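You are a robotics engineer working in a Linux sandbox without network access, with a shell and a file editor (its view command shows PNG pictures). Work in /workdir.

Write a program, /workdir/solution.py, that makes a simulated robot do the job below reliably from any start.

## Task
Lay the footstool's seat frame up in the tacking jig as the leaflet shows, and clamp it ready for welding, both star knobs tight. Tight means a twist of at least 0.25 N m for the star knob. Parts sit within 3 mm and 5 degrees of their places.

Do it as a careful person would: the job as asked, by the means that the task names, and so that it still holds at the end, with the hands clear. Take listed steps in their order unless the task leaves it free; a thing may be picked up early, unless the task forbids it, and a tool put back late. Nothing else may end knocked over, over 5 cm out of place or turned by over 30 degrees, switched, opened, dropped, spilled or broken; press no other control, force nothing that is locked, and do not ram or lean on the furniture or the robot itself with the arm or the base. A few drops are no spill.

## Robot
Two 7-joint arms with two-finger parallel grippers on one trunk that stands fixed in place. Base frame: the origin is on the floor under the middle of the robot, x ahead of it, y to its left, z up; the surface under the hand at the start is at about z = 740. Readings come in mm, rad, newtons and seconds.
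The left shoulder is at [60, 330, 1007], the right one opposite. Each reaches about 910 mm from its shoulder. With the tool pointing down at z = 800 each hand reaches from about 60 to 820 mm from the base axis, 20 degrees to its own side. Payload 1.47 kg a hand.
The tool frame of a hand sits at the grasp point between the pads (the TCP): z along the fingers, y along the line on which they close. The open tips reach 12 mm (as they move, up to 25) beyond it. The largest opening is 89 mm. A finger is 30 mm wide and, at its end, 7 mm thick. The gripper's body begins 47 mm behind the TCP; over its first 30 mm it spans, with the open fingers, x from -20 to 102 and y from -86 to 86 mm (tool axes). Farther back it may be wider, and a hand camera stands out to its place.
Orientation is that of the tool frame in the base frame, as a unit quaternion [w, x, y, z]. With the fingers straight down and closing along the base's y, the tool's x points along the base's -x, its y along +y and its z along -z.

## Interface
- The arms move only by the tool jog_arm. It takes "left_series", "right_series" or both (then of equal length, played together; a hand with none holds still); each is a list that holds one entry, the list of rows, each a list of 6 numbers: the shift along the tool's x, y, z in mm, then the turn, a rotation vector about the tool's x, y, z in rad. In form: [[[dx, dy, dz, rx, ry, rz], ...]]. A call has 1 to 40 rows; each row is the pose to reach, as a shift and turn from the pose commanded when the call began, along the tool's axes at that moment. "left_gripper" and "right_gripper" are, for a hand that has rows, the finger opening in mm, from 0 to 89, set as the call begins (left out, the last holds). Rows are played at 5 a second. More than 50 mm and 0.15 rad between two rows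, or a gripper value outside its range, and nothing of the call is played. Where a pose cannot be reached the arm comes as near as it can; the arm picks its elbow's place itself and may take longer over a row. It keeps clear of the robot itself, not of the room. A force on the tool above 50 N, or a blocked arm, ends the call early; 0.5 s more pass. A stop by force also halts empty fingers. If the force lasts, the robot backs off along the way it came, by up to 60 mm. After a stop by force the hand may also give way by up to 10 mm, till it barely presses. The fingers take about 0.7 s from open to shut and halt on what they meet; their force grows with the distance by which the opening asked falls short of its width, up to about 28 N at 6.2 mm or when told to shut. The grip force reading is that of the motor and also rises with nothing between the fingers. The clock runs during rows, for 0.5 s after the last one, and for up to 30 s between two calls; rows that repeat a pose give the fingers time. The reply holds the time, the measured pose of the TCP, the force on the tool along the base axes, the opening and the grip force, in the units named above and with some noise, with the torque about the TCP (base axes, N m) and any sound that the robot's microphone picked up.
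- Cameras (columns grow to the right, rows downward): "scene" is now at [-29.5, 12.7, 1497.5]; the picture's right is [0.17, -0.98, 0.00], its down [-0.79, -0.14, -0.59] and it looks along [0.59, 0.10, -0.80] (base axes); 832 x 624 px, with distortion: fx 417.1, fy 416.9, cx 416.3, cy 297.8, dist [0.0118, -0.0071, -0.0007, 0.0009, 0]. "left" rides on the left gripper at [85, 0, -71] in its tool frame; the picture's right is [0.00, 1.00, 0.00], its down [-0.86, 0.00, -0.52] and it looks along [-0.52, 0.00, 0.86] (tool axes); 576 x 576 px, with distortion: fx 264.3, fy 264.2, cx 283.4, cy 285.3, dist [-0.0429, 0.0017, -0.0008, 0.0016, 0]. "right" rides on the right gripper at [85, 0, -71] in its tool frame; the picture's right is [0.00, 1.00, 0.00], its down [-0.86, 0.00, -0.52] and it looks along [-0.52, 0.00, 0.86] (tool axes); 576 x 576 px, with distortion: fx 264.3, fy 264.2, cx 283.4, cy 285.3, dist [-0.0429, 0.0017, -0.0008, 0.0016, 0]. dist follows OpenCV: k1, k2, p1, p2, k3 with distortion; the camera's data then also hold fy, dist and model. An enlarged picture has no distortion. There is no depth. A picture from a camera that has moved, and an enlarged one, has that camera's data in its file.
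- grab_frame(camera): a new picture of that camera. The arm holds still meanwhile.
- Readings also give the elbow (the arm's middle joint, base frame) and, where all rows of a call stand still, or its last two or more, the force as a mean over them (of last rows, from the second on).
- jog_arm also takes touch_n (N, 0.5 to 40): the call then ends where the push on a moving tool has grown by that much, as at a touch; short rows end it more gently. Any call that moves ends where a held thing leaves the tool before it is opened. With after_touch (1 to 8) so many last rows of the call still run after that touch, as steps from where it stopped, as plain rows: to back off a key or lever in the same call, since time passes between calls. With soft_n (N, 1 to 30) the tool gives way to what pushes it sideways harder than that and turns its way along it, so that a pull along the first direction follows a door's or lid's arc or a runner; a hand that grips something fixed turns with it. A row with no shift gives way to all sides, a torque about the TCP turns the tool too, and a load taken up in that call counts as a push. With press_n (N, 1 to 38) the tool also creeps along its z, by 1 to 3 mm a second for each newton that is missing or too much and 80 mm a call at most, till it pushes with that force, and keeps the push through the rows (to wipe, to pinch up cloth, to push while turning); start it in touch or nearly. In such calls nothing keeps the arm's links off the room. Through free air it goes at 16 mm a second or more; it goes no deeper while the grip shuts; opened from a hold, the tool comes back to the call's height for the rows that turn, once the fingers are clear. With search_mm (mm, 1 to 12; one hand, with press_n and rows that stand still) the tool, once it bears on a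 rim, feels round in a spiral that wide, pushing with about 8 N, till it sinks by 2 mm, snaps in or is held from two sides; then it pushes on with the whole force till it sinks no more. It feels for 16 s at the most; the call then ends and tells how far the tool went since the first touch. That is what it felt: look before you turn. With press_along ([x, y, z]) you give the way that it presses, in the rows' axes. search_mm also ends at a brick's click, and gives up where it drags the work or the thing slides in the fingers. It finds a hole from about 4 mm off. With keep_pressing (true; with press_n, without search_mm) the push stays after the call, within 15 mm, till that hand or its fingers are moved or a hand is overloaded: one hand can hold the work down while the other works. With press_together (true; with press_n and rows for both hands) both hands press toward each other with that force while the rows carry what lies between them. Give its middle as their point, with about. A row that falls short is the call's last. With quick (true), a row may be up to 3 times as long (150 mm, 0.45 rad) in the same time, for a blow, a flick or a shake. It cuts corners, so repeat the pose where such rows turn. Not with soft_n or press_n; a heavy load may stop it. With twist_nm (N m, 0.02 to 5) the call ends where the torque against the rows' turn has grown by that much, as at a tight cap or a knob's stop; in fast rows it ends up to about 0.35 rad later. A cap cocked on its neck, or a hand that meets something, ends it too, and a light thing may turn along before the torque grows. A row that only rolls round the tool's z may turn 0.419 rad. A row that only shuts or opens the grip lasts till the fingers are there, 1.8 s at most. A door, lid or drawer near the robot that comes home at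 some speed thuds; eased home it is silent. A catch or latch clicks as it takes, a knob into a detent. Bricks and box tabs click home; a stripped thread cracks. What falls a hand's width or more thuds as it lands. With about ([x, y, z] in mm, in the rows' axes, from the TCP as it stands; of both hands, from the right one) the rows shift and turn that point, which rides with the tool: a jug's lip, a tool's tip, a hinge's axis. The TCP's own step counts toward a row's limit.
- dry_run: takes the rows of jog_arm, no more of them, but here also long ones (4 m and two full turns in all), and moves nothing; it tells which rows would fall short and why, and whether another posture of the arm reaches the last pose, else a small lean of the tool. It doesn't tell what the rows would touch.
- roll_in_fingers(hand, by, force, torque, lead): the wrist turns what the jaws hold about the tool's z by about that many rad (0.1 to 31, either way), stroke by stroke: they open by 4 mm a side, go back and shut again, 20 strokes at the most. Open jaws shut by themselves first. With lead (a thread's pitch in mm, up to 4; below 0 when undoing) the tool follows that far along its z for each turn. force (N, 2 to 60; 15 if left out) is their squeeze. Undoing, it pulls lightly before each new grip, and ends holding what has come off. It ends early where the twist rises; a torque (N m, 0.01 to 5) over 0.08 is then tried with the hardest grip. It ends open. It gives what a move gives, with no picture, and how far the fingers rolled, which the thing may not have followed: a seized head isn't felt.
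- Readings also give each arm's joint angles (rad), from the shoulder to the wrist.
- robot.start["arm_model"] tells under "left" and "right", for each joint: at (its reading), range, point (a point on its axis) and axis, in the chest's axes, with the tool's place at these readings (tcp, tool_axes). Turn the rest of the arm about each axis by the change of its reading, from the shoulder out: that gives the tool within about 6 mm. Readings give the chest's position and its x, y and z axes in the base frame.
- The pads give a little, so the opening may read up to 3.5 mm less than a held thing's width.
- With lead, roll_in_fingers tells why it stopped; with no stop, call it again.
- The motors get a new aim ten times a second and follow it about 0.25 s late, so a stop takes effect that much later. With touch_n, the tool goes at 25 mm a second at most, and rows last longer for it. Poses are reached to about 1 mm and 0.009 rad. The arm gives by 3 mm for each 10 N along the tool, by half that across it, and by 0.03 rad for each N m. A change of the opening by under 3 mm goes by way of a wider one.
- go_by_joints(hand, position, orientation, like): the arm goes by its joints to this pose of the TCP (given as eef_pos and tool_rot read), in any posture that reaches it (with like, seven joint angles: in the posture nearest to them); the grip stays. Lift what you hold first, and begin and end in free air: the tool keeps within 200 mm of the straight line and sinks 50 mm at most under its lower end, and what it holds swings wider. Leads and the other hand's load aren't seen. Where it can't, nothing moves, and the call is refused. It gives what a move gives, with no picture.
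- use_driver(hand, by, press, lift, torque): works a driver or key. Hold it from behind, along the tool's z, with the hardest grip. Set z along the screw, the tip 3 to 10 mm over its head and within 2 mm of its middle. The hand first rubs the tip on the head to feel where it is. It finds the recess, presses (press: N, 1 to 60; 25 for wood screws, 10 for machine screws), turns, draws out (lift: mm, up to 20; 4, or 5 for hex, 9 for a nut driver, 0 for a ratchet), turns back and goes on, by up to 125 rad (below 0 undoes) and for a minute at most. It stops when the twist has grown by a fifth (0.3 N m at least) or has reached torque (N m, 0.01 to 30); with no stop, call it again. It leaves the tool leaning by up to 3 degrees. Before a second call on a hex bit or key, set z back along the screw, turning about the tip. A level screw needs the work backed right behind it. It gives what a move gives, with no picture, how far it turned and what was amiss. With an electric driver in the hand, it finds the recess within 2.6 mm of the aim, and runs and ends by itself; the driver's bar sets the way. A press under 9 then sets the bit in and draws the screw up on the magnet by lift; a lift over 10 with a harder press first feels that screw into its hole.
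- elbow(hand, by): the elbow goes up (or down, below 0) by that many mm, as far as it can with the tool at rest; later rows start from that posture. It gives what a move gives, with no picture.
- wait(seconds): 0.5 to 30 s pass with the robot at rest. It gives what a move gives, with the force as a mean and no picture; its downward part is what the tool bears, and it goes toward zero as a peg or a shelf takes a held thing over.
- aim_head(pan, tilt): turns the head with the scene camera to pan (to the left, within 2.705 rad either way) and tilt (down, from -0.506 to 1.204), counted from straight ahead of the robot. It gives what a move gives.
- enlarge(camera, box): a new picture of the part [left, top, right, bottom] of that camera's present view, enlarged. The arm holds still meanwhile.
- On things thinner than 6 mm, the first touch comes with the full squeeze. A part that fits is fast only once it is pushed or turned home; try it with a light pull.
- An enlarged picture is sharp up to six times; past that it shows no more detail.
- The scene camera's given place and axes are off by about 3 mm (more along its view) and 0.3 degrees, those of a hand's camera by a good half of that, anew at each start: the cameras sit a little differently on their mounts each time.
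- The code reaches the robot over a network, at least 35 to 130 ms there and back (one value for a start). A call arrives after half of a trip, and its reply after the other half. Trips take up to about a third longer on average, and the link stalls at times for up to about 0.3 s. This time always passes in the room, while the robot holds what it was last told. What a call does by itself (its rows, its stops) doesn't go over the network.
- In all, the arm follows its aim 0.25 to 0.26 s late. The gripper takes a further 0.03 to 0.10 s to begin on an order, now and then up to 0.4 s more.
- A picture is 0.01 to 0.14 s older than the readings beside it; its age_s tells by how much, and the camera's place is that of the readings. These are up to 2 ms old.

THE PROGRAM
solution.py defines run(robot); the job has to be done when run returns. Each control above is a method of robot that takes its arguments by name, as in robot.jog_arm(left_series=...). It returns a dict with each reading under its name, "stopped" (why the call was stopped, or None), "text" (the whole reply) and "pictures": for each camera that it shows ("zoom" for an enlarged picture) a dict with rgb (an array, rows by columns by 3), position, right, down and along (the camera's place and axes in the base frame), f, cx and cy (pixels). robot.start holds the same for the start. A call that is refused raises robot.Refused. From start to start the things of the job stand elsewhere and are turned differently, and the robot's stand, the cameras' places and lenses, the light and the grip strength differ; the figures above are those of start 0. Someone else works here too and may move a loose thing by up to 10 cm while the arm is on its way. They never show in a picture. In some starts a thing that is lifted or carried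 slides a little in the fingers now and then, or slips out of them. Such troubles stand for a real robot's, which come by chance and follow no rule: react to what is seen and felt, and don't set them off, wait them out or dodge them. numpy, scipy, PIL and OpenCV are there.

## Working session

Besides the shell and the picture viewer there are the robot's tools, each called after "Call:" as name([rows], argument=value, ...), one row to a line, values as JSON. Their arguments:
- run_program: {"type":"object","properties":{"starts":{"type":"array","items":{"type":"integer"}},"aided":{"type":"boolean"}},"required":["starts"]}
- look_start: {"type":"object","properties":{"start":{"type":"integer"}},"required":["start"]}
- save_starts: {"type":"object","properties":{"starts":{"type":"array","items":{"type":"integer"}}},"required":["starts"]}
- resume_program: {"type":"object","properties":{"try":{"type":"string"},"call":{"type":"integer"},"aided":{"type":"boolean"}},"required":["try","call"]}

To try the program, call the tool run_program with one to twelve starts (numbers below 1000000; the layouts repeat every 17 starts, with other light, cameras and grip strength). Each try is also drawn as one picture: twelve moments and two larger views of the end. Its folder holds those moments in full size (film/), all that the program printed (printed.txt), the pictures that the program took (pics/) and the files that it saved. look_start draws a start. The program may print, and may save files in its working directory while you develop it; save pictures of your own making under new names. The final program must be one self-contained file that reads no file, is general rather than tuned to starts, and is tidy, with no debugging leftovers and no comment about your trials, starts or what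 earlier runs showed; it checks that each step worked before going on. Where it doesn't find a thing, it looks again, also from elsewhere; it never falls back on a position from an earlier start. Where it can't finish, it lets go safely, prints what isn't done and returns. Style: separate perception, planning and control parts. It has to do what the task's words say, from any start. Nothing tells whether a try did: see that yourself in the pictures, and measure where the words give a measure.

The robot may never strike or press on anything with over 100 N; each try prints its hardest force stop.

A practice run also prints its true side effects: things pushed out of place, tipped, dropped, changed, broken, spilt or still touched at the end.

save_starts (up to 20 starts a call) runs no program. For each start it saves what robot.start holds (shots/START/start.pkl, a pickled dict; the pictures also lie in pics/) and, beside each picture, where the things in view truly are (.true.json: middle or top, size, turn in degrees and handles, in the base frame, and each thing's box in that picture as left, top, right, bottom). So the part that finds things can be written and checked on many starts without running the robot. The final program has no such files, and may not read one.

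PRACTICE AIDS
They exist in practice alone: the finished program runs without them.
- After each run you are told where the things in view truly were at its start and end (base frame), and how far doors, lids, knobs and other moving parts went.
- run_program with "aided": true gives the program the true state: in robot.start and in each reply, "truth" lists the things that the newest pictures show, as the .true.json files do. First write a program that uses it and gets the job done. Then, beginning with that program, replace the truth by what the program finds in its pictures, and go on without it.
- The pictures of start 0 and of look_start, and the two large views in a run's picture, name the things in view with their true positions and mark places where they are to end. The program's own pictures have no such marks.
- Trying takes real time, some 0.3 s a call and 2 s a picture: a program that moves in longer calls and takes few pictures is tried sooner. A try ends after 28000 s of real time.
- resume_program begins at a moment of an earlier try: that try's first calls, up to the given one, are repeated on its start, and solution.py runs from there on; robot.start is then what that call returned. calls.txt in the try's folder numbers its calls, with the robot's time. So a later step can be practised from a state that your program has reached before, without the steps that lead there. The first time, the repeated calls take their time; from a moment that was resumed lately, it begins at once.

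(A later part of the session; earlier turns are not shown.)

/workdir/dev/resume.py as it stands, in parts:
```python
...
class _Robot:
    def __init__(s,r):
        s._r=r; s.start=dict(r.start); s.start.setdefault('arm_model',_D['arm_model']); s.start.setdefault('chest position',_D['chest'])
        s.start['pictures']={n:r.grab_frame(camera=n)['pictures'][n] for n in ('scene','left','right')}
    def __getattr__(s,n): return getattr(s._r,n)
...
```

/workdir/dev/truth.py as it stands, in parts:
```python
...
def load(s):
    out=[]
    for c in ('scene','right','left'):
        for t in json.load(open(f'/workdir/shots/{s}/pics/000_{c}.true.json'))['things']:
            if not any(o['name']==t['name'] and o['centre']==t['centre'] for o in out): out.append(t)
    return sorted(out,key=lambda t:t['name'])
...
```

View /workdir/runs/029_start128/film.png

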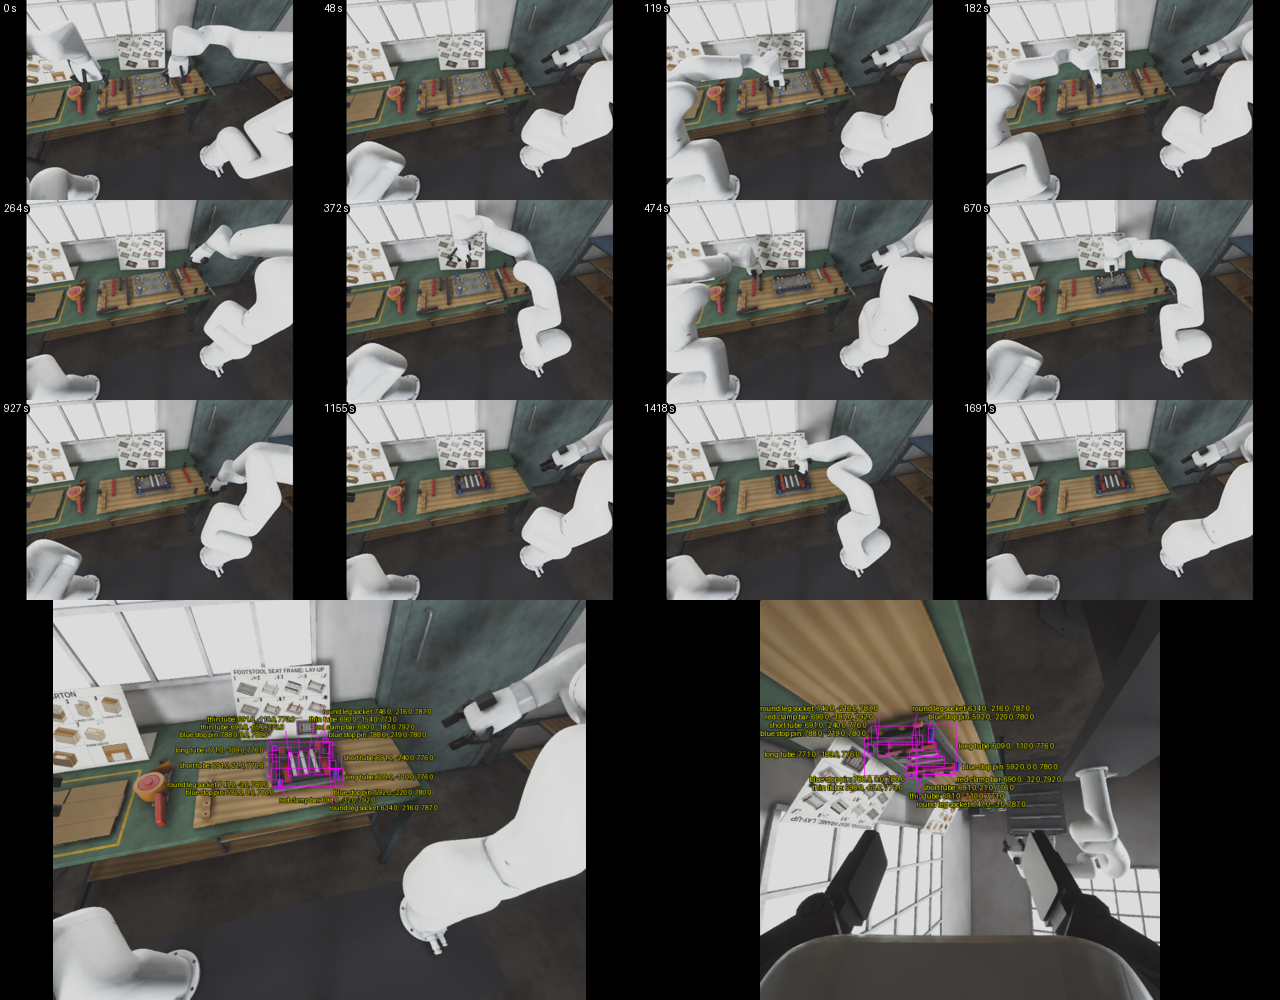

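```bash
cd /workdir && ls runs/029_start128/pics | tail -30 | tr '\n' ' '; f=$(ls runs/029_start128/pics/*.json | tail -1); cat $f | head -c 900; echo; sed -n 1,140p dev/src/20_views.py
```

```text
682_zoom.json 682_zoom.png 693_zoom.json 693_zoom.png 694_zoom.json 694_zoom.png 696_zoom.json 696_zoom.png 697_zoom.json 697_zoom.png 699_zoom.json 699_zoom.png 701_zoom.json 701_zoom.png 704_zoom.json 704_zoom.png 706_zoom.json 706_zoom.png 708_zoom.json 708_zoom.png 711_zoom.json 711_zoom.png 713_zoom.json 713_zoom.png 716_zoom.json 716_zoom.png 718_zoom.json 718_zoom.png 720_zoom.json 720_zoom.png {"position": [749.5, -63.7, 1076.3], "right": [0.6064, -0.7952, -0.0045], "down": [-0.7181, -0.55, 0.4263], "along": [-0.3415, -0.2552, -0.9046], "f": 285.6, "cx": 284.5, "cy": 342.5, "age_s": 0.022}


# =============================================================================
# Perception: cameras and calibration
# =============================================================================

def given_camera_pose(picture):
    pose = shift(picture["position"])
    axes = np.column_stack([picture["right"], picture["down"], picture["along"]])
    pose[:3, :3] = Rotation.from_matrix(axes).as_matrix()
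    return pose


class Camera:
    """What has been learnt about one camera: the errors of its given pose, and its colour cast."""

    def __init__(self):
        self.base_error = np.zeros(6)       # shift and turn along the base axes
        self.mount_error = np.zeros(6)      # shift and turn along its own axes
        self.gains = np.ones(3, np.float32)

    def true_pose(self, given):
        pose = turn(-self.base_error[3:]) @ given
        pose[:3, 3] = given[:3, 3] - self.base_error[:3]
        return pose @ shift(self.mount_error[:3]) @ turn(self.mount_error[3:])


class View:
    """An undistorted picture with its camera, and the robot's solids that may hide things."""

    def __init__(self, picture, camera, tool=None, blockers=()):
        self.rgb = np.asarray(picture["rgb"])
        self.focal = float(picture["f"])
        self.centre = np.array([picture["cx"], picture["cy"]]) - 0.5     # pixels count from their middles
        self.given = given_camera_pose(picture)
        self.camera = camera
        self.tool = tool
        self.blockers = list(blockers)
        self.size = np.array(self.rgb.shape[1::-1])
        self.refresh()

    def refresh(self):
        """Take up the camera's calibration as it now stands."""
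        self.pose = self.camera.true_pose(self.given)
        self.eye = self.pose[:3, 3]
        self._cache = {}

    def project(self, points):
        local = (np.asarray(points, float) - self.eye) @ self.pose[:3, :3]
        return local[..., :2] / np.maximum(local[..., 2:], 1.0) * self.focal + self.centre

    def pixels_per_mm(self, point):
        return self.focal / max((point - self.eye) @ self.pose[:3, 2], 1.0)

    def ignoring(self, solids):
        """The same view, with what lies behind or before some more solids left out."""
        view = copy.copy(self)
        view._cache = {**self._cache, "free": self.free * (1 - self.silhouette(solids, 2))}
        return view

    def cached(self, name, make):
        if name not in self._cache:
            self._cache[name] = make()
        return self._cache[name]

    @property
    def colour(self):
        """The picture with the camera's colour cast taken out."""
        return self.rgb * self.camera.gains

    @property
    def free(self):
        """1 where the robot is not in the way."""
        return self.cached("free", lambda: 1 - self.silhouette(self.blockers, 2))

    @property
    def smooth(self):
        return self.cached("smooth", lambda: cv2.GaussianBlur(self.colour, (0, 0), 0.9))

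    def likeness(self, colour):
        """How much each pixel looks like one of the named colours, from 0 to 1."""
        maps = self.cached("likeness", lambda: {name: (255 * likeness).astype(np.uint8)
                                                for name, likeness in sort_colours(self.smooth).items()})
        return maps[colour] / np.float32(255)

    def silhouette(self, solids, margin=0):
        """The pixels that convex solids cover, widened by a margin in pixels."""
        mask = np.zeros(self.rgb.shape[:2], np.uint8)
        for corners in solids:
            depth = (corners - self.eye) @ self.pose[:3, 2]
            if depth.max() > 10 and (depth.min() > 10 or len(corners := self._clip(corners, depth))):
                outline = cv2.convexHull(np.clip(self.project(corners), -3e4, 3e4).astype(np.float32))
                cv2.fillConvexPoly(mask, np.round(outline * 8).astype(np.int32), 1, shift=3)
        return grow(mask, margin)

    @staticmethod
    def _clip(corners, depth, near=10.0):
        """Cut off what lies behind the lens."""
        ahead, behind = corners[depth > near], corners[depth <= near]
        a, b = depth[depth > near][:, None, None], depth[depth <= near][None, :, None]
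        cuts = ahead[:, None] + (behind[None] - ahead[:, None]) * (a - near) / (a - b)
        return np.vstack([ahead, cuts.reshape(-1, 3)])

    def sample(self, image, points, outside=0):
        """An image's values where a 2-D grid of points appears."""
        return sample(image, self.project(points), outside)

    def level(self, image, grid, z):
        """An image as it would be if all that it shows lay flat on a grid at height z."""
        plane = np.column_stack([grid.step * Y, grid.step * X, np.r_[grid.low, z] - self.eye])
        lens = np.array([[self.focal, 0, self.centre[0]], [0, self.focal, self.centre[1]], [0, 0, 1]])
        return cv2.warpPerspective(image, lens @ self.pose[:3, :3].T @ plane, grid.shape[::-1],
                                   flags=cv2.INTER_LINEAR | cv2.WARP_INVERSE_MAP)


def sample(image, pixels, outside=0):
    pixels = np.clip(pixels, -1e4, 1e4).astype(np.float32)
    return cv2.remap(image, pixels[..., 0], pixels[..., 1], cv2.INTER_LINEAR,
                     borderMode=cv2.BORDER_CONSTANT, borderValue=(outside,) * 4)


def disc(radius):
    span = np.arange(-int(radius), int(radius) + 1)
    return (np.hypot(*np.meshgrid(span, span)) <= radius + 0.3).astype(np.uint8)


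def grow(image, radius):
    return cv2.dilate(image, disc(radius)) if radius >= 1 else image


class Grid:
    """A level raster; rows run along the base's x and columns along its y."""

    def __init__(self, low, high, step):
        self.low, self.step = np.array(low[:2], float), step
        self.shape = tuple(np.round((np.array(high[:2]) - self.low) / step).astype(int) + 1)

    def points(self, z):
        cells = np.moveaxis(np.indices(self.shape), 0, -1)
        return np.dstack([self.low + cells * self.step, np.broadcast_to(z, self.shape)])
```

```bash
cd /workdir && cat > dev/endviews.py <<'EOF'
# montage of the jig at the end of each try: python3 dev/endviews.py 'runs/029*' out.png
import sys,glob,json,numpy as np,cv2,re
JIG={0:(590,90),1:(590,90),2:(590,40),3:(590,-60),4:(440,-10),5:(640,-10),11:(640,-10),6:(590,-10),14:(590,-10),7:(640,90),8:(640,90),9:(690,-110),10:(690,-10),12:(690,-60),13:(690,-60),15:(540,40),16:(540,90)}
tiles=[]
for d in sorted(glob.glob(sys.argv[1])):
    n=int(d.split('start')[1]); c=np.array([*JIG[n%17],790.])
    best=None
    for f in sorted(glob.glob(d+'/pics/*.json'),key=lambda s:int(re.findall(r'(\d+)_\w+\.json',s)[0]))[-10:]:
        j=json.load(open(f)); R=np.column_stack([j['right'],j['down'],j['along']]); e=np.array(j['position'])
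        im=cv2.imread(f[:-4]+'png')
        pts=c+np.array([(x,y,0) for x in(-125,125) for y in(-170,170)])
        l=(pts-e)@R; px=l[:,:2]/l[:,2:]*j['f']+[j['cx'],j['cy']]
        if (l[:,2]<50).any() or px.min()<-15 or (px>np.array(im.shape[1::-1])+15).any(): continue
        sc=cv2.contourArea(cv2.convexHull(px.astype(np.float32)))
        if best is None or sc>best[0]: best=(sc,im,px,f)
    _,im,px,f=best
    W,H=460,340
    dst=np.float32([(W,H),(0,H),(W,0),(0,0)])
    t=cv2.warpPerspective(im,cv2.getPerspectiveTransform(px.astype(np.float32),dst),(W,H),flags=cv2.INTER_CUBIC)
    t=(255*(t/255.)**0.7).astype(np.uint8)
    cv2.putText(t,str(n),(4,18),0,0.6,(0,255,255),2); tiles.append(t)
while len(tiles)%3: tiles.append(0*tiles[0])
cv2.imwrite(sys.argv[2],np.vstack([np.hstack(tiles[i:i+3]) for i in range(0,len(tiles),3)]))
EOF
python3 dev/endviews.py 'runs/029*' dev/end029.png; for d in runs/029*; do echo $d $(grep -c roll_in $d/calls.txt); done | tr '\n' ';'
```

```text
runs/029_start119 6;runs/029_start120 6;runs/029_start121 6;runs/029_start122 6;runs/029_start123 6;runs/029_start125 6;runs/029_start127 6;runs/029_start128 6;runs/029_start129 6;runs/029_start130 6;runs/029_start131 6;runs/029_start132 6;
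```

View /workdir/dev/end029.png

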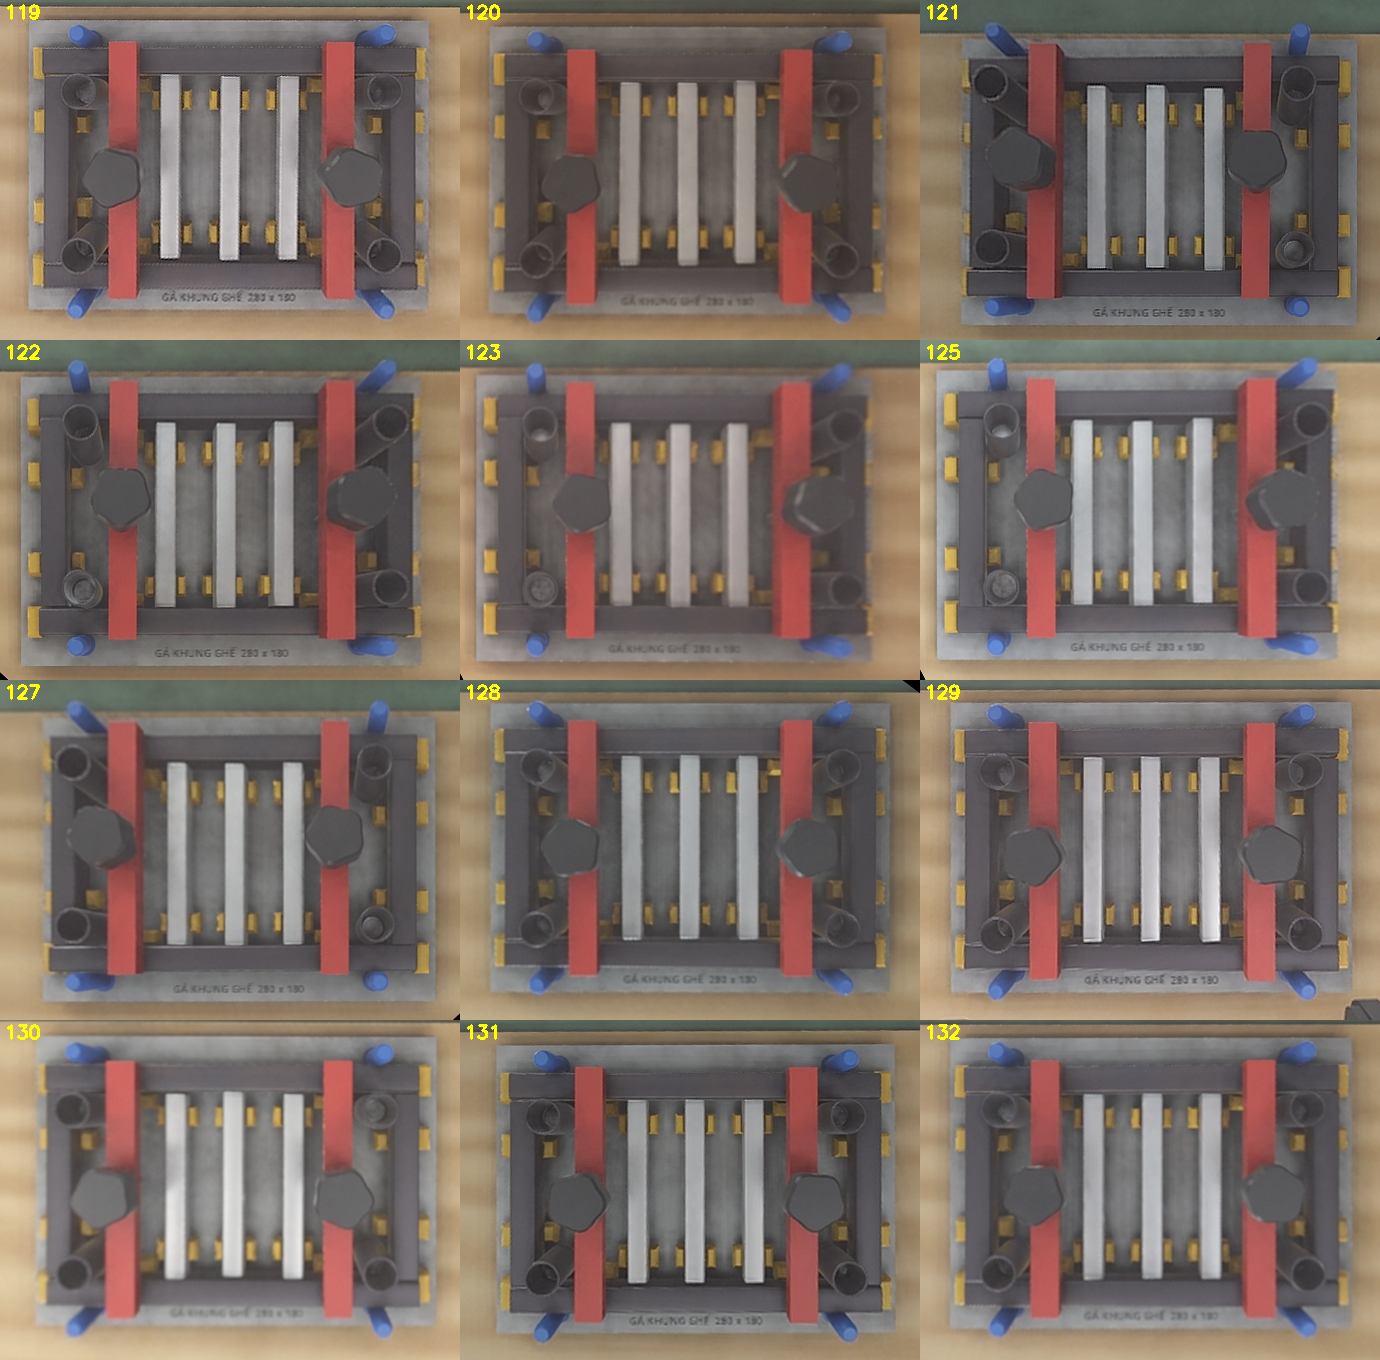

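```bash
cd /workdir && awk '{print $1,$2,$4,$5,$6,$7,$8,$9,$10}' runs/029_start128/calls.txt | python3 -c "
import sys
prev=None;n=0
out=[]
for l in sys.stdin:
    p=l.split(); k=p[2][:3]
    if k!=prev: out.append(f'{p[0]}@{float(p[1]):.0f}{k}')
    prev=k
print(' '.join(out[95:260]))"; sed -n 250,256p runs/029_start128/calls.txt; ls runs/029_start128/pics/*.png | sed 's/.*\///; s/_zoom.png//' | tr '\n' ' '
```

```text
162@381jog 164@397enl 165@398jog 170@409enl 173@410jog 179@423enl 181@429jog 182@429enl 183@430jog 190@444enl 193@446jog 199@458enl 201@465jog 204@474enl 205@475jog 212@493go_ 214@496enl 216@501jog 217@501enl 218@505jog 219@505enl 220@510jog 222@512enl 223@514jog 224@514enl 225@519jog 226@519enl 227@525jog 229@530enl 230@533jog 231@534enl 232@538jog 234@539enl 235@542jog 236@542enl 237@547jog 238@547enl 239@553jog 241@568enl 242@569jog 247@578enl 250@579jog 256@590enl 258@597jog 260@603enl 261@604jog 266@617enl 269@619jog 287@650enl 289@655jog 290@656enl 291@656jog 297@670enl 300@672jog 308@685enl 310@688jog 311@689enl 312@690jog 317@699enl 320@701jog 327@713enl 329@715jog 331@722go_ 333@724enl 335@729jog 336@729enl 337@732jog 338@732enl 339@738jog 340@738enl 341@743jog 342@743enl 343@748jog 344@748enl 345@753jog 347@758enl 348@762jog 349@762enl 350@767jog 352@769enl 353@771jog 354@771enl 355@776jog 356@776enl 357@781jog 358@789go_ 360@790enl 362@795jog 363@795enl 364@799jog 365@799enl 366@804jog 368@806enl 369@809jog 370@809enl 371@813jog 372@813enl 373@818jog 375@822enl 376@825jog 377@826enl 378@831jog 379@831enl 380@834jog 381@834enl 382@839jog 383@839enl 384@844jog 385@850go_ 387@851enl 389@856jog 390@856enl 391@860jog 392@860enl 393@865jog 395@867enl 396@870jog 397@870enl 398@874jog 399@874enl 400@880jog 402@885enl 403@889jog 404@889enl 405@894jog 407@895enl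 408@898jog 409@898enl 410@902jog 411@902enl 412@908jog 414@921enl 415@922jog 422@937enl 425@938jog 429@944enl 431@952jog 433@958enl 434@959jog 441@971enl 444@973jog 450@984enl 452@991jog 454@995enl 455@996jog 460@1009enl 462@1011jog 467@1021enl 469@1026jog 470@1026enl 471@1027jog 477@1041enl 479@1044jog 480@1044enl 482@1046jog 488@1057enl 490@1062jog 491@1062enl 492@1063jog 498@1078enl 500@1080jog 508@1093enl 510@1098jog 511@1098enl 512@1099jog
250 578.9 s jog_arm
251 581.1 s jog_arm
252 585.5 s jog_arm
253 586.9 s jog_arm
254 588.1 s jog_arm
255 589.9 s jog_arm
256 590.0 s enlarge
000_left.png 000_right.png 000_scene.png 004 005 006 007 010 012 015 017 018 021 023 024 027 029 032 035 037 041 043 044 047 049 050 053 055 058 061 063 069 071 077 083 084 091 092 094 101 102 112 113 118 124 125 133 134 139 145 146 154 155 159 165 166 169 171 174 176 179 182 184 186 189 191 195 201 202 203 211 212 214 223 224 225 232 233 238 248 249 252 254 257 259 261 265 267 270 272 274 278 284 285 286 293 294 298 304 305 306 326 327 329 337 338 339 348 349 351 357 358 359 368 369 374 375 377 379 381 383 386 389 391 394 396 398 403 404 406 408 411 413 415 418 420 423 425 427 431 432 434 436 439 441 443 447 449 452 454 456 459 468 469 470 475 476 479 487 488 489 497 498 501 507 508 514 515 517 525 526 528 529 536 537 539 546 547 557 558 560 566 567 574 575 577 583 584 585 592 593 597 603 604 605 614 615 617 624 625 630 631 636 644 645 657 658 660 665 666 671 672 674 681 682 693 694 696 697 699 701 704 706 708 711 713 716 718 720 
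```

```bash
cd /workdir && cat > dev/callpics.py <<'EOF'
# montage of a run's pictures between two calls: python3 dev/callpics.py run from to out cols size [every]
import sys,glob,cv2,numpy as np
d,a,b,out,cols,size=sys.argv[1],int(sys.argv[2]),int(sys.argv[3]),sys.argv[4],int(sys.argv[5]),int(sys.argv[6])
calls=[l.split() for l in open(d+'/calls.txt') if 'enlarge' in l or 'grab_frame' in l]
pics=sorted(f for f in glob.glob(d+'/pics/*.png') if '/000_' not in f)
print(len(calls),len(pics))
only=set(map(int,sys.argv[7:]))
tiles=[]
for c,f in zip(calls,pics):
    if a<=int(c[0])<=b and (not only or int(c[0]) in only):
        im=cv2.imread(f); s=size/max(im.shape[:2]); im=cv2.resize(im,None,fx=s,fy=s,interpolation=cv2.INTER_AREA)
        t=np.zeros((size,size,3),np.uint8); t[:im.shape[0],:im.shape[1]]=im[:size,:size]
        cv2.putText(t,f'{c[0]} {f.split("/")[-1][:3]}',(4,18),0,0.55,(0,255,255),2); tiles.append(t)
while len(tiles)%cols: tiles.append(0*tiles[0])
cv2.imwrite(out,np.vstack([np.hstack(tiles[i:i+cols]) for i in range(0,len(tiles),cols)]))
EOF
python3 dev/callpics.py runs/029_start128 308 356 dev/m.png 5 300
```

```text
226 226
```

View /workdir/dev/m.png

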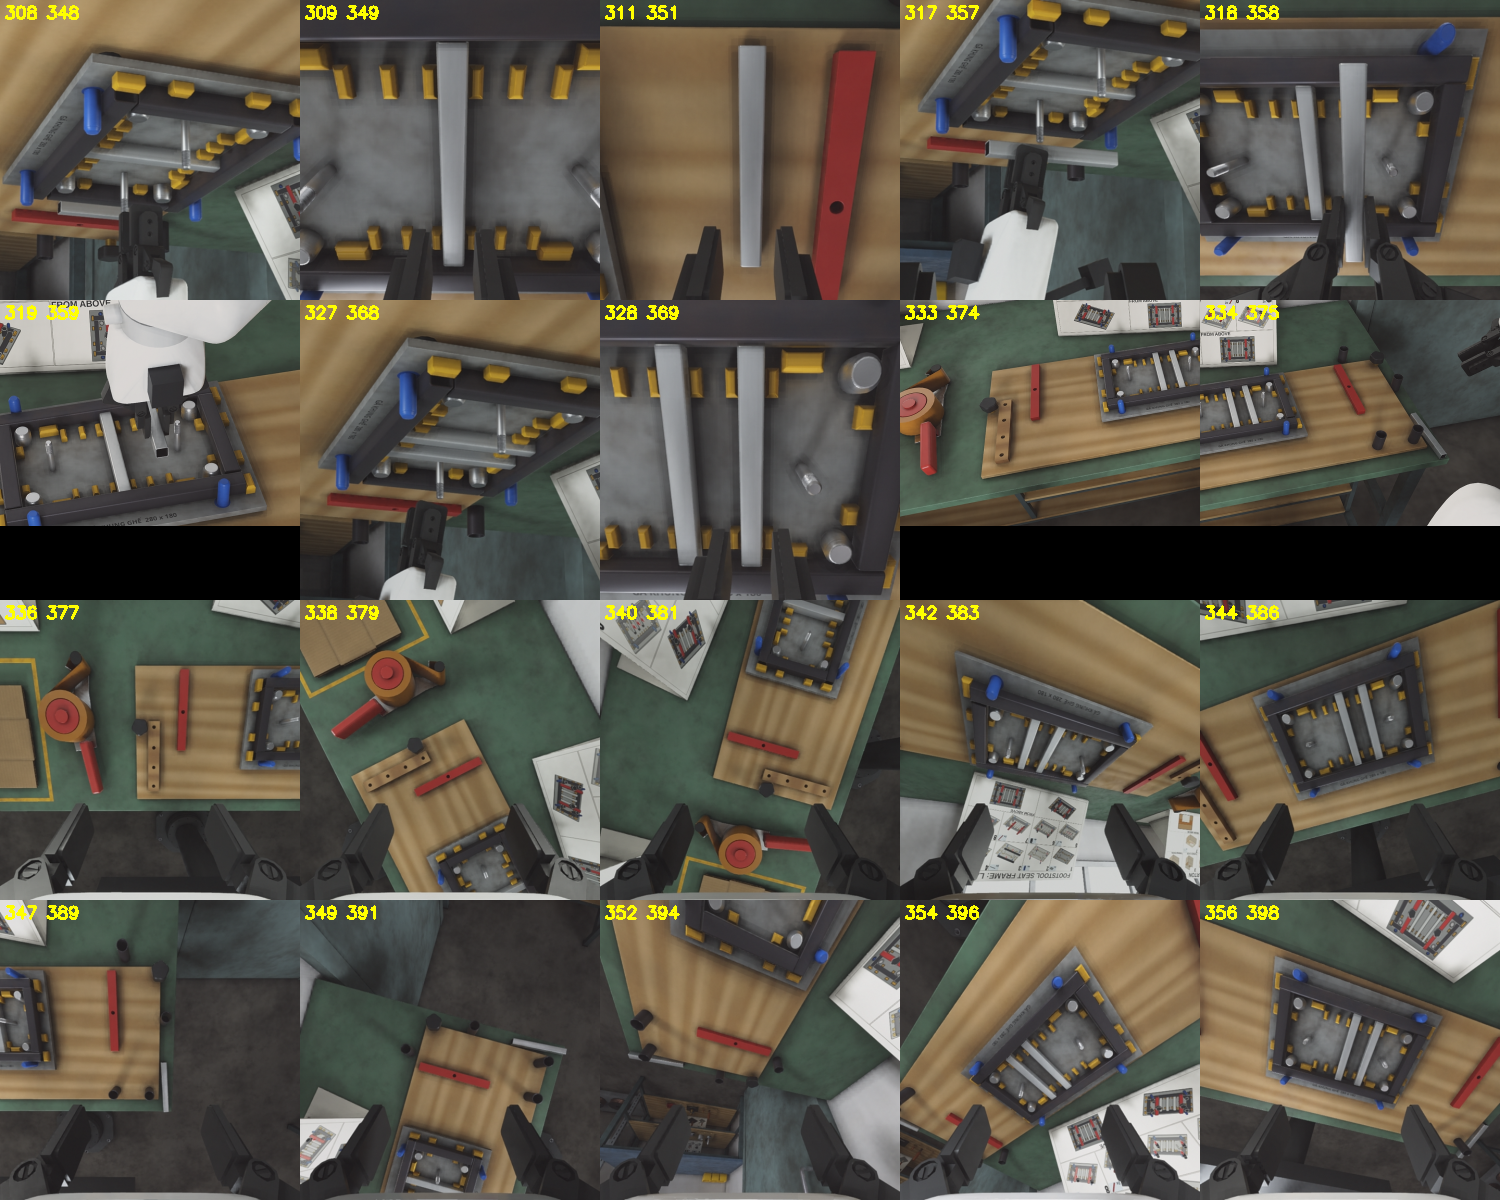

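```bash
cd /workdir && grep -n "go_by" runs/029_start130/calls.txt | tr '\n' ';'; echo; sed -n 1,400p dev/src/60_control.py
```

```text
1:1 4.5 s go_by_joints;2:2 9.3 s go_by_joints;150:150 320.5 s go_by_joints;151:151 322.9 s go_by_joints;571:571 1417.2 s go_by_joints;572:572 1420.0 s go_by_joints;


# =============================================================================
# Control
# =============================================================================

class Trouble(Exception):
    """A step did not go as planned."""


class Arm:
    """One arm: keeps track of its commanded pose and plays paths given in the base frame."""

    def __init__(self, rig, side):
        self.rig, self.side = rig, side
        self.aim = self.pose

    def reading(self, name):
        return self.rig.readings[f"{self.side}_{name}"]

    @property
    def pose(self):
        w, x, y, z = self.reading("tool_rot")
        return shift(self.reading("eef_pos")) @ turn(Rotation.from_quat((x, y, z, w)).as_rotvec())

    @property
    def opening(self):
        return self.reading("gripper_width")

    def holds(self, width):
        return -4.5 < self.opening - width < 2.5

    def rows(self, path):
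        steps = inverse(self.aim) @ np.asarray(path)
        return np.c_[steps[:, :3, 3], rotation_vector(steps)]

    def play(self, path, grip=None, **options):
        """Go through tool poses; returns why the arm stopped early, or None."""
        path = list(path)
        while path:
            rows = self.rows(path[:40])
            too_far = np.flatnonzero(np.linalg.norm(rows[:, 3:], axis=1) > 2.8)
            count = too_far[0] if len(too_far) else len(rows)
            order = {f"{self.side}_series": [rows[:count].tolist()], **options}
            if grip is not None:
                order[f"{self.side}_gripper"] = float(grip)
            reply = self.rig.call("jog_arm", **order)
            if reply["stopped"] or any("out of reach" in key for key in reply):
                self.aim = self.pose
                return reply["stopped"] or "out of reach"
            self.aim, path = path[count - 1], path[count:]
        return None

    def travel(self, *stations, grip=None, step=45.0):
        """Move through free air by way of stations, with a short rest at each."""
        path, here = [], self.aim
        for station in stations:
            path += [*glide(self.side, here, station, step), station]
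            here = station
        stopped = self.play(path, grip)
        if stopped:
            raise Trouble(f"the {self.side} arm was stopped: {stopped}")

    def trim(self, tool):
        """Come to a nearby pose as exactly as the motors allow."""
        for _ in range(3):
            if (np.abs((self.pose - tool)[:3, 3]).max() < 0.6
                    and np.abs(rotation_vector(inverse(self.pose) @ tool)).max() < 0.007):
                break
            self.aim = self.pose
            self.travel(tool, step=15.0)
        self.aim = tool

    def feel(self, tool, force, gently=0.0):
        """Go straight to a pose, the last stretch slowly; returns whether a touch ended it sooner."""
        start = self.aim
        length = max(np.linalg.norm((tool - start)[:3, 3]), 1e-3)
        slow = min(gently, length)
        marks = np.r_[np.linspace(0, length - slow, int(np.ceil((length - slow) / 5)) + 1)[1:],
                      np.linspace(length - slow, length, int(np.ceil(slow / 1.5)) + 1)[1:], length]
        path = shift(np.outer(marks / length - 1, (tool - start)[:3, 3])) @ tool
        stopped = self.play(path, touch_n=force)
        if stopped and "as much as was asked" not in stopped:
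            raise Trouble(f"the {self.side} arm was stopped: {stopped}")
        return bool(stopped)

        self.play([self.aim] * 2, opening)

    def sink(self, height, force):
        """Go slowly straight down to a height, unless the push grows by some force first."""
        return self.feel(shift((height - self.aim[2, 3]) * Z) @ self.aim, force, np.inf)

    def press(self, path, force, **options):
        """Go through tool poses while pushing straight down."""
        stopped = self.play(path, press_n=force, press_along=(self.aim[:3, :3].T @ -Z).tolist(), **options)
        self.aim = self.pose
        return stopped

    def height_over(self, tool):
        return self.pose[2, 3] - tool[2, 3]

    def peck(self, seat, rim, force, nudges):
        """Lower a held part; while it catches higher over its seat than a rim, shift it and try anew."""
        self.sink(seat[2, 3] - 1.5, force)
        for nudge in nudges:
            if self.height_over(seat) > rim:
                self.trim(shift(nudge + (self.height_over(seat) + 3) * Z) @ seat)
                self.sink(seat[2, 3] - 1.5, force)
        return self.height_over(seat) <= rim

    def push_home(self, seat):
        """Push a held part down to its seat, feeling round if it catches; returns whether it got there."""
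        searched = False
        for _ in range(2):
            if self.height_over(seat) > 0.7:
                self.sink(seat[2, 3] - 1.5, 9.0)
            if self.height_over(seat) > 2.0:
                self.press([self.aim] * 3, 10.0, search_mm=3.0)
                searched = True
        if searched and self.height_over(seat) <= 2.0:
            self.feel(shift((self.aim - seat)[2, 3] * Z) @ seat, 3.0, np.inf)
        return self.height_over(seat) <= 2.0

    def screw(self, angle, torque):
        """Roll the held knob along its thread; returns how far, and whether the torque was met."""
        reply = self.rig.call("roll_in_fingers", hand=self.side, by=angle, force=25.0,
                              torque=torque, lead=THREAD_PITCH * np.sign(angle))
        self.aim, stopped = self.pose, reply["stopped"] or ""
        if "nothing" in stopped:
            raise Trouble("the knob has left the fingers")
        return abs(reply.get("fingers rolled") or 0.0), "torque asked for" in stopped

    def take_posture(self, tool):
        """Go to a pose by the joints, into the posture with the elbow up."""
        x, y, z, w = Rotation.from_matrix(tool[:3, :3]).as_quat().tolist()
        self.rig.call("go_by_joints", hand=self.side, position=tool[:3, 3].tolist(),
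                      orientation=[w, x, y, z], like=solve_arm(self.side, tool[None])[0][0].tolist())
        self.aim = tool if np.linalg.norm((self.pose - tool)[:3, 3]) < 2 else self.pose

    def solids(self):
        """Convex solids round the whole arm as it stands."""
        model = self.rig.robot.start["arm_model"][self.side]
        pose, joints = shift(self.rig.readings["chest position"]), []
        for point, axis, angle, zero in zip(model["point"], model["axis"],
                                            self.reading("joint angles"), model["at"]):
            joints.append(carry(pose, point))
            pose = pose @ shift(point) @ turn(unit(np.array(axis)) * (angle - zero)) \
                @ shift(-np.array(point))
        ball = lathe((45, -66), (80, -25), (80, 25), (45, 66), count=10)
        links = [np.vstack([ball + a, ball + b]) for a, b in zip(joints, joints[1:6])]
        links.append(1.6 * ball + joints[1])
        return links + [carry(self.pose, solid) for solid in HAND_SOLIDS + finger_solids(self.opening)]


class Rig:
    """The robot: its latest readings, its two arms and its three cameras."""

    def __init__(self, robot):
        self.robot = robot
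        self.readings = dict(robot.start)
        self.arms = {side: Arm(self, side) for side in SIDES}
        self.cameras = {name: Camera() for name in ("scene", *SIDES)}
        self.lenses = {name: View(picture, self.cameras[name])
                       for name, picture in robot.start["pictures"].items()}

    def call(self, control, **order):
        try:
            reply = getattr(self.robot, control)(**order)
        except self.robot.Refused as refusal:
            raise Trouble(f"{control} was refused: {refusal}") from None
        self.readings.update(reply)
        return reply

    def aim_head(self, pan, tilt):
        self.call("aim_head", pan=pan, tilt=tilt)
        picture = self.call("grab_frame", camera="scene")["pictures"]["scene"]
        self.lenses["scene"] = View(picture, self.cameras["scene"])

    def look(self, name, points=None):
        """An enlarged view of some points from one camera; without points, a wide one."""
        lens = self.lenses[name]
        if name in self.arms:
            lens.given = self.arms[name].pose @ HAND_CAMERA
        lens.refresh()
        low, high = np.zeros(2), lens.size.astype(float)
        if points is not None:
            pixels = np.clip(lens.project(points), 0, lens.size)
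            low, high = pixels.min(0), pixels.max(0)
        elif name in self.arms:
            low, high = lens.size * (0.08, 0), lens.size * (0.92, 0.84)
        size = lens.size * np.clip(((high - low) / lens.size).max(), 1 / 6, 1)
        corner = np.clip((low + high - size) / 2, 0, lens.size - size)
        box = np.r_[corner, corner + size].round().astype(int).tolist()
        picture = self.call("enlarge", camera=name, box=box)["pictures"]["zoom"]
        blockers = []
        for side, arm in self.arms.items():
            solids = arm.solids()
            if side == name:
                solids = [carry(arm.pose, solid)
                          for solid in HAND_SOLIDS[:1] + finger_solids(arm.opening)]
            blockers += solids
        return View(picture, self.cameras[name], self.arms[name].pose if name in self.arms else None,
                    blockers)

    def look_at(self, name, part, margin=14.0):
        half = part.kind.half + margin
        return self.look(name, carry(part.pose, box_corners(-half, half)))
```

```bash
cd /workdir && sed -n 535,624p runs/029_start130/calls.txt | awk '{printf "%s@%.0f%s ", $1,$2,substr($4,1,3)}'; echo; python3 dev/callpics.py runs/029_start130 545 575 dev/m.png 5 300
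```

```text
535@1194jog 536@1194jog 537@1196jog 538@1198jog 539@1265rol 540@1328rol 541@1353rol 542@1355jog 543@1355enl 544@1355enl 545@1361jog 546@1364jog 547@1364enl 548@1364enl 549@1369jog 550@1369enl 551@1372jog 552@1372enl 553@1377jog 554@1378jog 555@1378enl 556@1381jog 557@1381enl 558@1385jog 559@1385enl 560@1390jog 561@1395jog 562@1395enl 563@1398jog 564@1398enl 565@1403jog 566@1404jog 567@1404enl 568@1407jog 569@1413jog 570@1416jog 571@1417go_ 572@1420go_ 573@1420enl 574@1420enl 575@1425jog 576@1425enl 577@1429jog 578@1429enl 579@1434jog 580@1434jog 581@1434enl 582@1437jog 583@1437enl 584@1441jog 585@1441enl 586@1447jog 587@1452jog 588@1452enl 589@1456jog 590@1456enl 591@1461jog 592@1462jog 593@1462enl 594@1464jog 595@1464enl 596@1468jog 597@1468enl 598@1474jog 599@1480enl 600@1480enl 601@1485jog 602@1485enl 603@1489jog 604@1489enl 605@1494jog 606@1494jog 607@1494enl 608@1497jog 609@1497enl 610@1501jog 611@1501enl 612@1507jog 613@1512jog 614@1512enl 615@1516jog 616@1516enl 617@1520jog 618@1521jog 619@1521enl 620@1524jog 621@1524enl 622@1528jog 623@1528enl 624@1534jog 
195 195
```

View /workdir/dev/m.png

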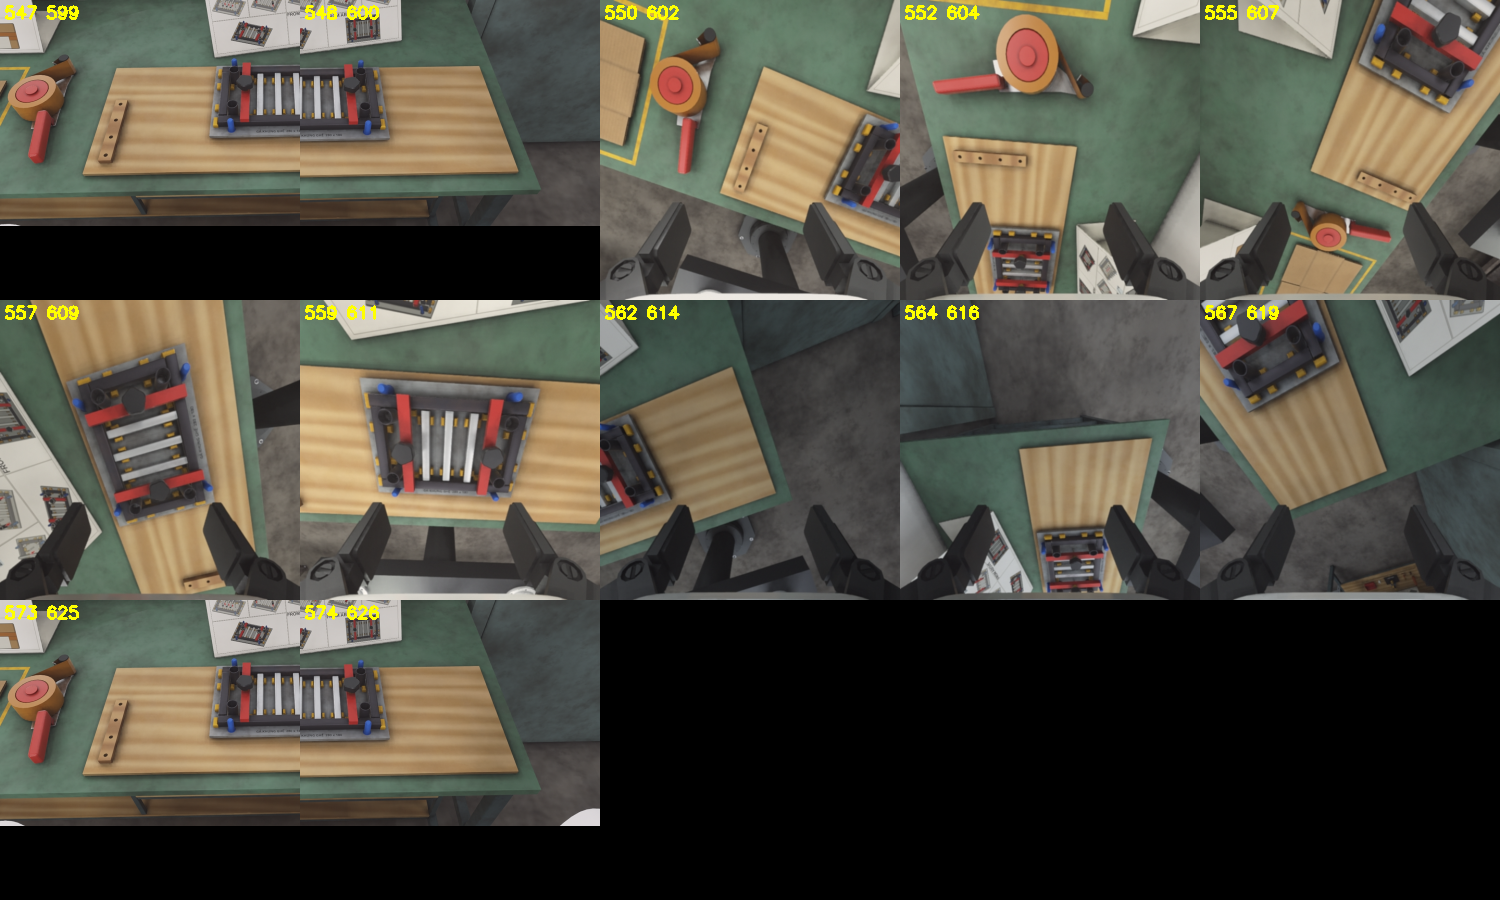

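```bash
cd /workdir && cat dev/vload.py dev/t43.py; grep -n -i "move\|slide\|stock" runs/022_start94/log.txt | cut -c1-200 | head -40; ls runs/022_start94/*stock.pkl runs/021_start77/*stock.pkl runs/020_start60/*stock.pkl
```

```text
from dbg import *
import pickle,cv2,numpy as np
K={k.name:k for k in S.LEAFLET_ORDER}
def vload(path):
    d=pickle.load(open(path,'rb')); cams={}
    for n,c in d['cams'].items():
        cams[n]=S.Camera(); cams[n].__dict__.update(c)
    vs=[]
    for p in d['views']:
        p=dict(p); p['rgb']=cv2.imdecode(p['rgb'],1); v=S.View(p,cams[p['name']],p['tool'],p['blockers']); v.name=p['name']; vs.append(v)
    d['views']=vs; d['parts']=[S.Part(K[n],p,1.0,pl) for n,p,pl in d['parts']]
    return d
def crops(views,pt,r,out,parts=(),size=320,cols=4):
    ims=[]
    for v in views:
        c=v.project(np.asarray(pt,float)); sc=v.pixels_per_mm(np.asarray(pt,float))
        if (c<0).any() or (c>v.size).any(): continue
        w=2*r*sc; k=size/w; o=c-w/2
        im=cv2.warpAffine(np.clip(v.colour*1.3,0,255).astype(np.uint8),np.array([[k,0,-k*o[0]],[0,k,-k*o[1]]]),(size,size),flags=cv2.INTER_CUBIC)
        for p in parts:
            for q in (v.project(S.outline(v,p,2.0)[0])-o)*k: cv2.circle(im,tuple(np.round(q).astype(int)),0,(0,255,0),-1)
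        cv2.putText(im,f'{v.name} {sc:.1f}',(3,14),0,.5,(255,255,0),1); ims.append(im)
    while len(ims)%cols: ims.append(np.zeros_like(ims[0]))
    cv2.imwrite(out,np.vstack([np.hstack(ims[i:i+cols]) for i in range(0,len(ims),cols)])[...,::-1])
# next moves after a replayed stock-taking: t43.py run NNN
from vload import *
import glob,time
job=S.Job(None)
for f in sorted(glob.glob(f'/workdir/runs/{sys.argv[1]}/*stock.pkl')):
    d=vload(f); job.jig=d['jig']; job.parts=d['parts']; show=f[-13:-10]==sys.argv[2]
    if show and len(sys.argv)>3: job.suspect=[p for p in job.parts if p.kind is K[sys.argv[3]] and p.place is None][0]
    if show or not job.grounds: job.take_stock(d['views'])
    if show: break
job.tight={p.place for p in job.parts if p.kind is S.KNOB and p.place is not None}
lean=lambda t:int(round(np.degrees(S.angle_between(t[:3,2],-S.Z))))
while job.missing():
    t=time.time(); m=job.next_move(); p=m.part
    print(type(m).__name__,p.kind.name,p.attitude,p.middle.round(),'>',m.target[:3,3].round(),getattr(m,'place',None),m.side,round(m.cost,1),lean(m.pick),getattr(m,'opening',None),hasattr(m,'held') and lean(m.release),f'{time.time()-t:.0f}s')
    p.pose=m.target; p.place=getattr(m,'place',None)
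    if p.kind is S.KNOB and p.place is not None: job.tight.add(p.place)
1:[47 80] STOCK 19 placed 0 jig [690.05, -109.67, 765.76] real 172
2:[59 136] MOVE stop pin upright [578.0, 311.0, 772.0] > 1 left c0.2 lean 0/0 open 24.0
8:[76 168] MOVE stop pin upright [777.0, 306.0, 772.0] > 0 left c0.5 lean 20/20 open 24.0
14:[93 199] MOVE stop pin upright [516.0, 14.0, 772.0] > 2 right c0.6 lean 20/20 open 24.0
23:[118 249] MOVE stop pin upright [732.0, 271.0, 772.0] > 3 left c0.9 lean 30/30 open 24.0
29:[136 289] MOVE long tube upright [655.0, -315.0, 760.0] > 0 right c0.8 lean 0/0 open 30.0
33:[167 367] STOCK 19 placed 4 jig [690.05, -109.68, 765.72] real 502
35:[167 367] MOVE long tube upright [694.0, -321.0, 760.0] > 0 right c0.8 lean 0/0 open 30.0
40:[203 452] STOCK 19 placed 4 jig [690.05, -109.68, 765.72] real 585
41:[203 452] MOVE long tube upright [695.0, -321.0, 760.0] > 0 right c1.2 lean 0/0 open 30.0
47:[225 494] MOVE long tube upright [655.0, 95.0, 760.0] > 1 right c3.9 lean 30/30 open 30.0
53:[245 528] MOVE short tube upright [739.0, 148.0, 760.0] > 1 left c0.8 lean 10/10 open 30.0
58:[281 617] STOCK 19 placed 6 jig [690.05, -109.68, 765.72] real 765
59:[281 617] MOVE short tube upright [739.0, 147.0, 760.0] > 1 left c2.0 lean 20/20 open 30.0
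65:[297 649] MOVE short tube upright [498.0, 245.0, 760.0] > 0 right c2.6 lean 10/10 open 25.0
77:[324 704] MOVE thin tube upright [469.0, -242.0, 747.0] > 1 right c1.4 lean 0/0 open 20.0
83:[356 779] STOCK 19 placed 8 jig [690.05, -109.68, 765.72] real 977
85:[356 779] MOVE thin tube upright [739.0, -367.0, 757.0] > 1 right c0.2 lean 0/0 open 25.0
91:[374 813] MOVE thin tube upright [553.0, -241.0, 757.0] > 0 left c5.1 lean 30/30 open 20.0
98:[396 858] MOVE thin tube upright [524.0, -557.0, 748.0] > None right c2.9 lean 0/0 open 25.0
104:[413 894] MOVE thin tube upright [578.0, 110.0, 757.0] > 2 left c1.9 lean 20/20 open 25.0
112:[434 933] MOVE leg socket upright [517.0, -424.0, 771.0] > 0 right c0.3 lean 0/0 open 35.0
119:[453 973] MOVE leg socket upright [515.0, -514.0, 771.0] > 1 right c0.3 lean 0/0 open 35.0
126:[472 1006] MOVE leg socket upright [701.0, -552.0, 761.0] > 3 right c0.8 lean 20/20 open 35.0
133:[493 1042] MOVE leg socket upright [845.0, -455.0, 761.0] > 2 right c1.5 lean 30/30 open 35.0
140:[515 1073] MOVE clamp bar upright [715.0, -424.0, 756.0] > 0 right c0.7 lean 0/0 open 30.0
146:[532 1100] MOVE clamp bar upright [715.0, 205.0, 756.0] > 1 left c1.4 lean 10/10 open 30.0
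152:[551 1137] MOVE star knob upright [799.0, -537.0, 765.0] > None right c1.0 lean 20/20 open 48.0
159:[567 1174] MOVE star knob upright [680.0, -330.0, 765.0] > 0 right c0.3 lean 0/0 open 48.0
168:[587 1354] MOVE star knob upright [678.0, 309.0, 765.0] > None left c1.9 lean 0/0 open 48.0
175:[607 1391] MOVE star knob upright [519.0, -110.0, 765.0] > 1 right c1.3 lean 0/0 open 48.0
185:[656 1657] STOCK 19 placed 19 jig [690.05, -109.68, 765.72] real 2194
runs/020_start60/v047_stock.pkl
runs/020_start60/v527_stock.pkl
runs/021_start77/v047_stock.pkl
runs/021_start77/v190_stock.pkl
runs/021_start77/v538_stock.pkl
runs/022_start94/v047_stock.pkl
runs/022_start94/v167_stock.pkl
runs/022_start94/v203_stock.pkl
runs/022_start94/v281_stock.pkl
runs/022_start94/v356_stock.pkl
runs/022_start94/v656_stock.pkl
```

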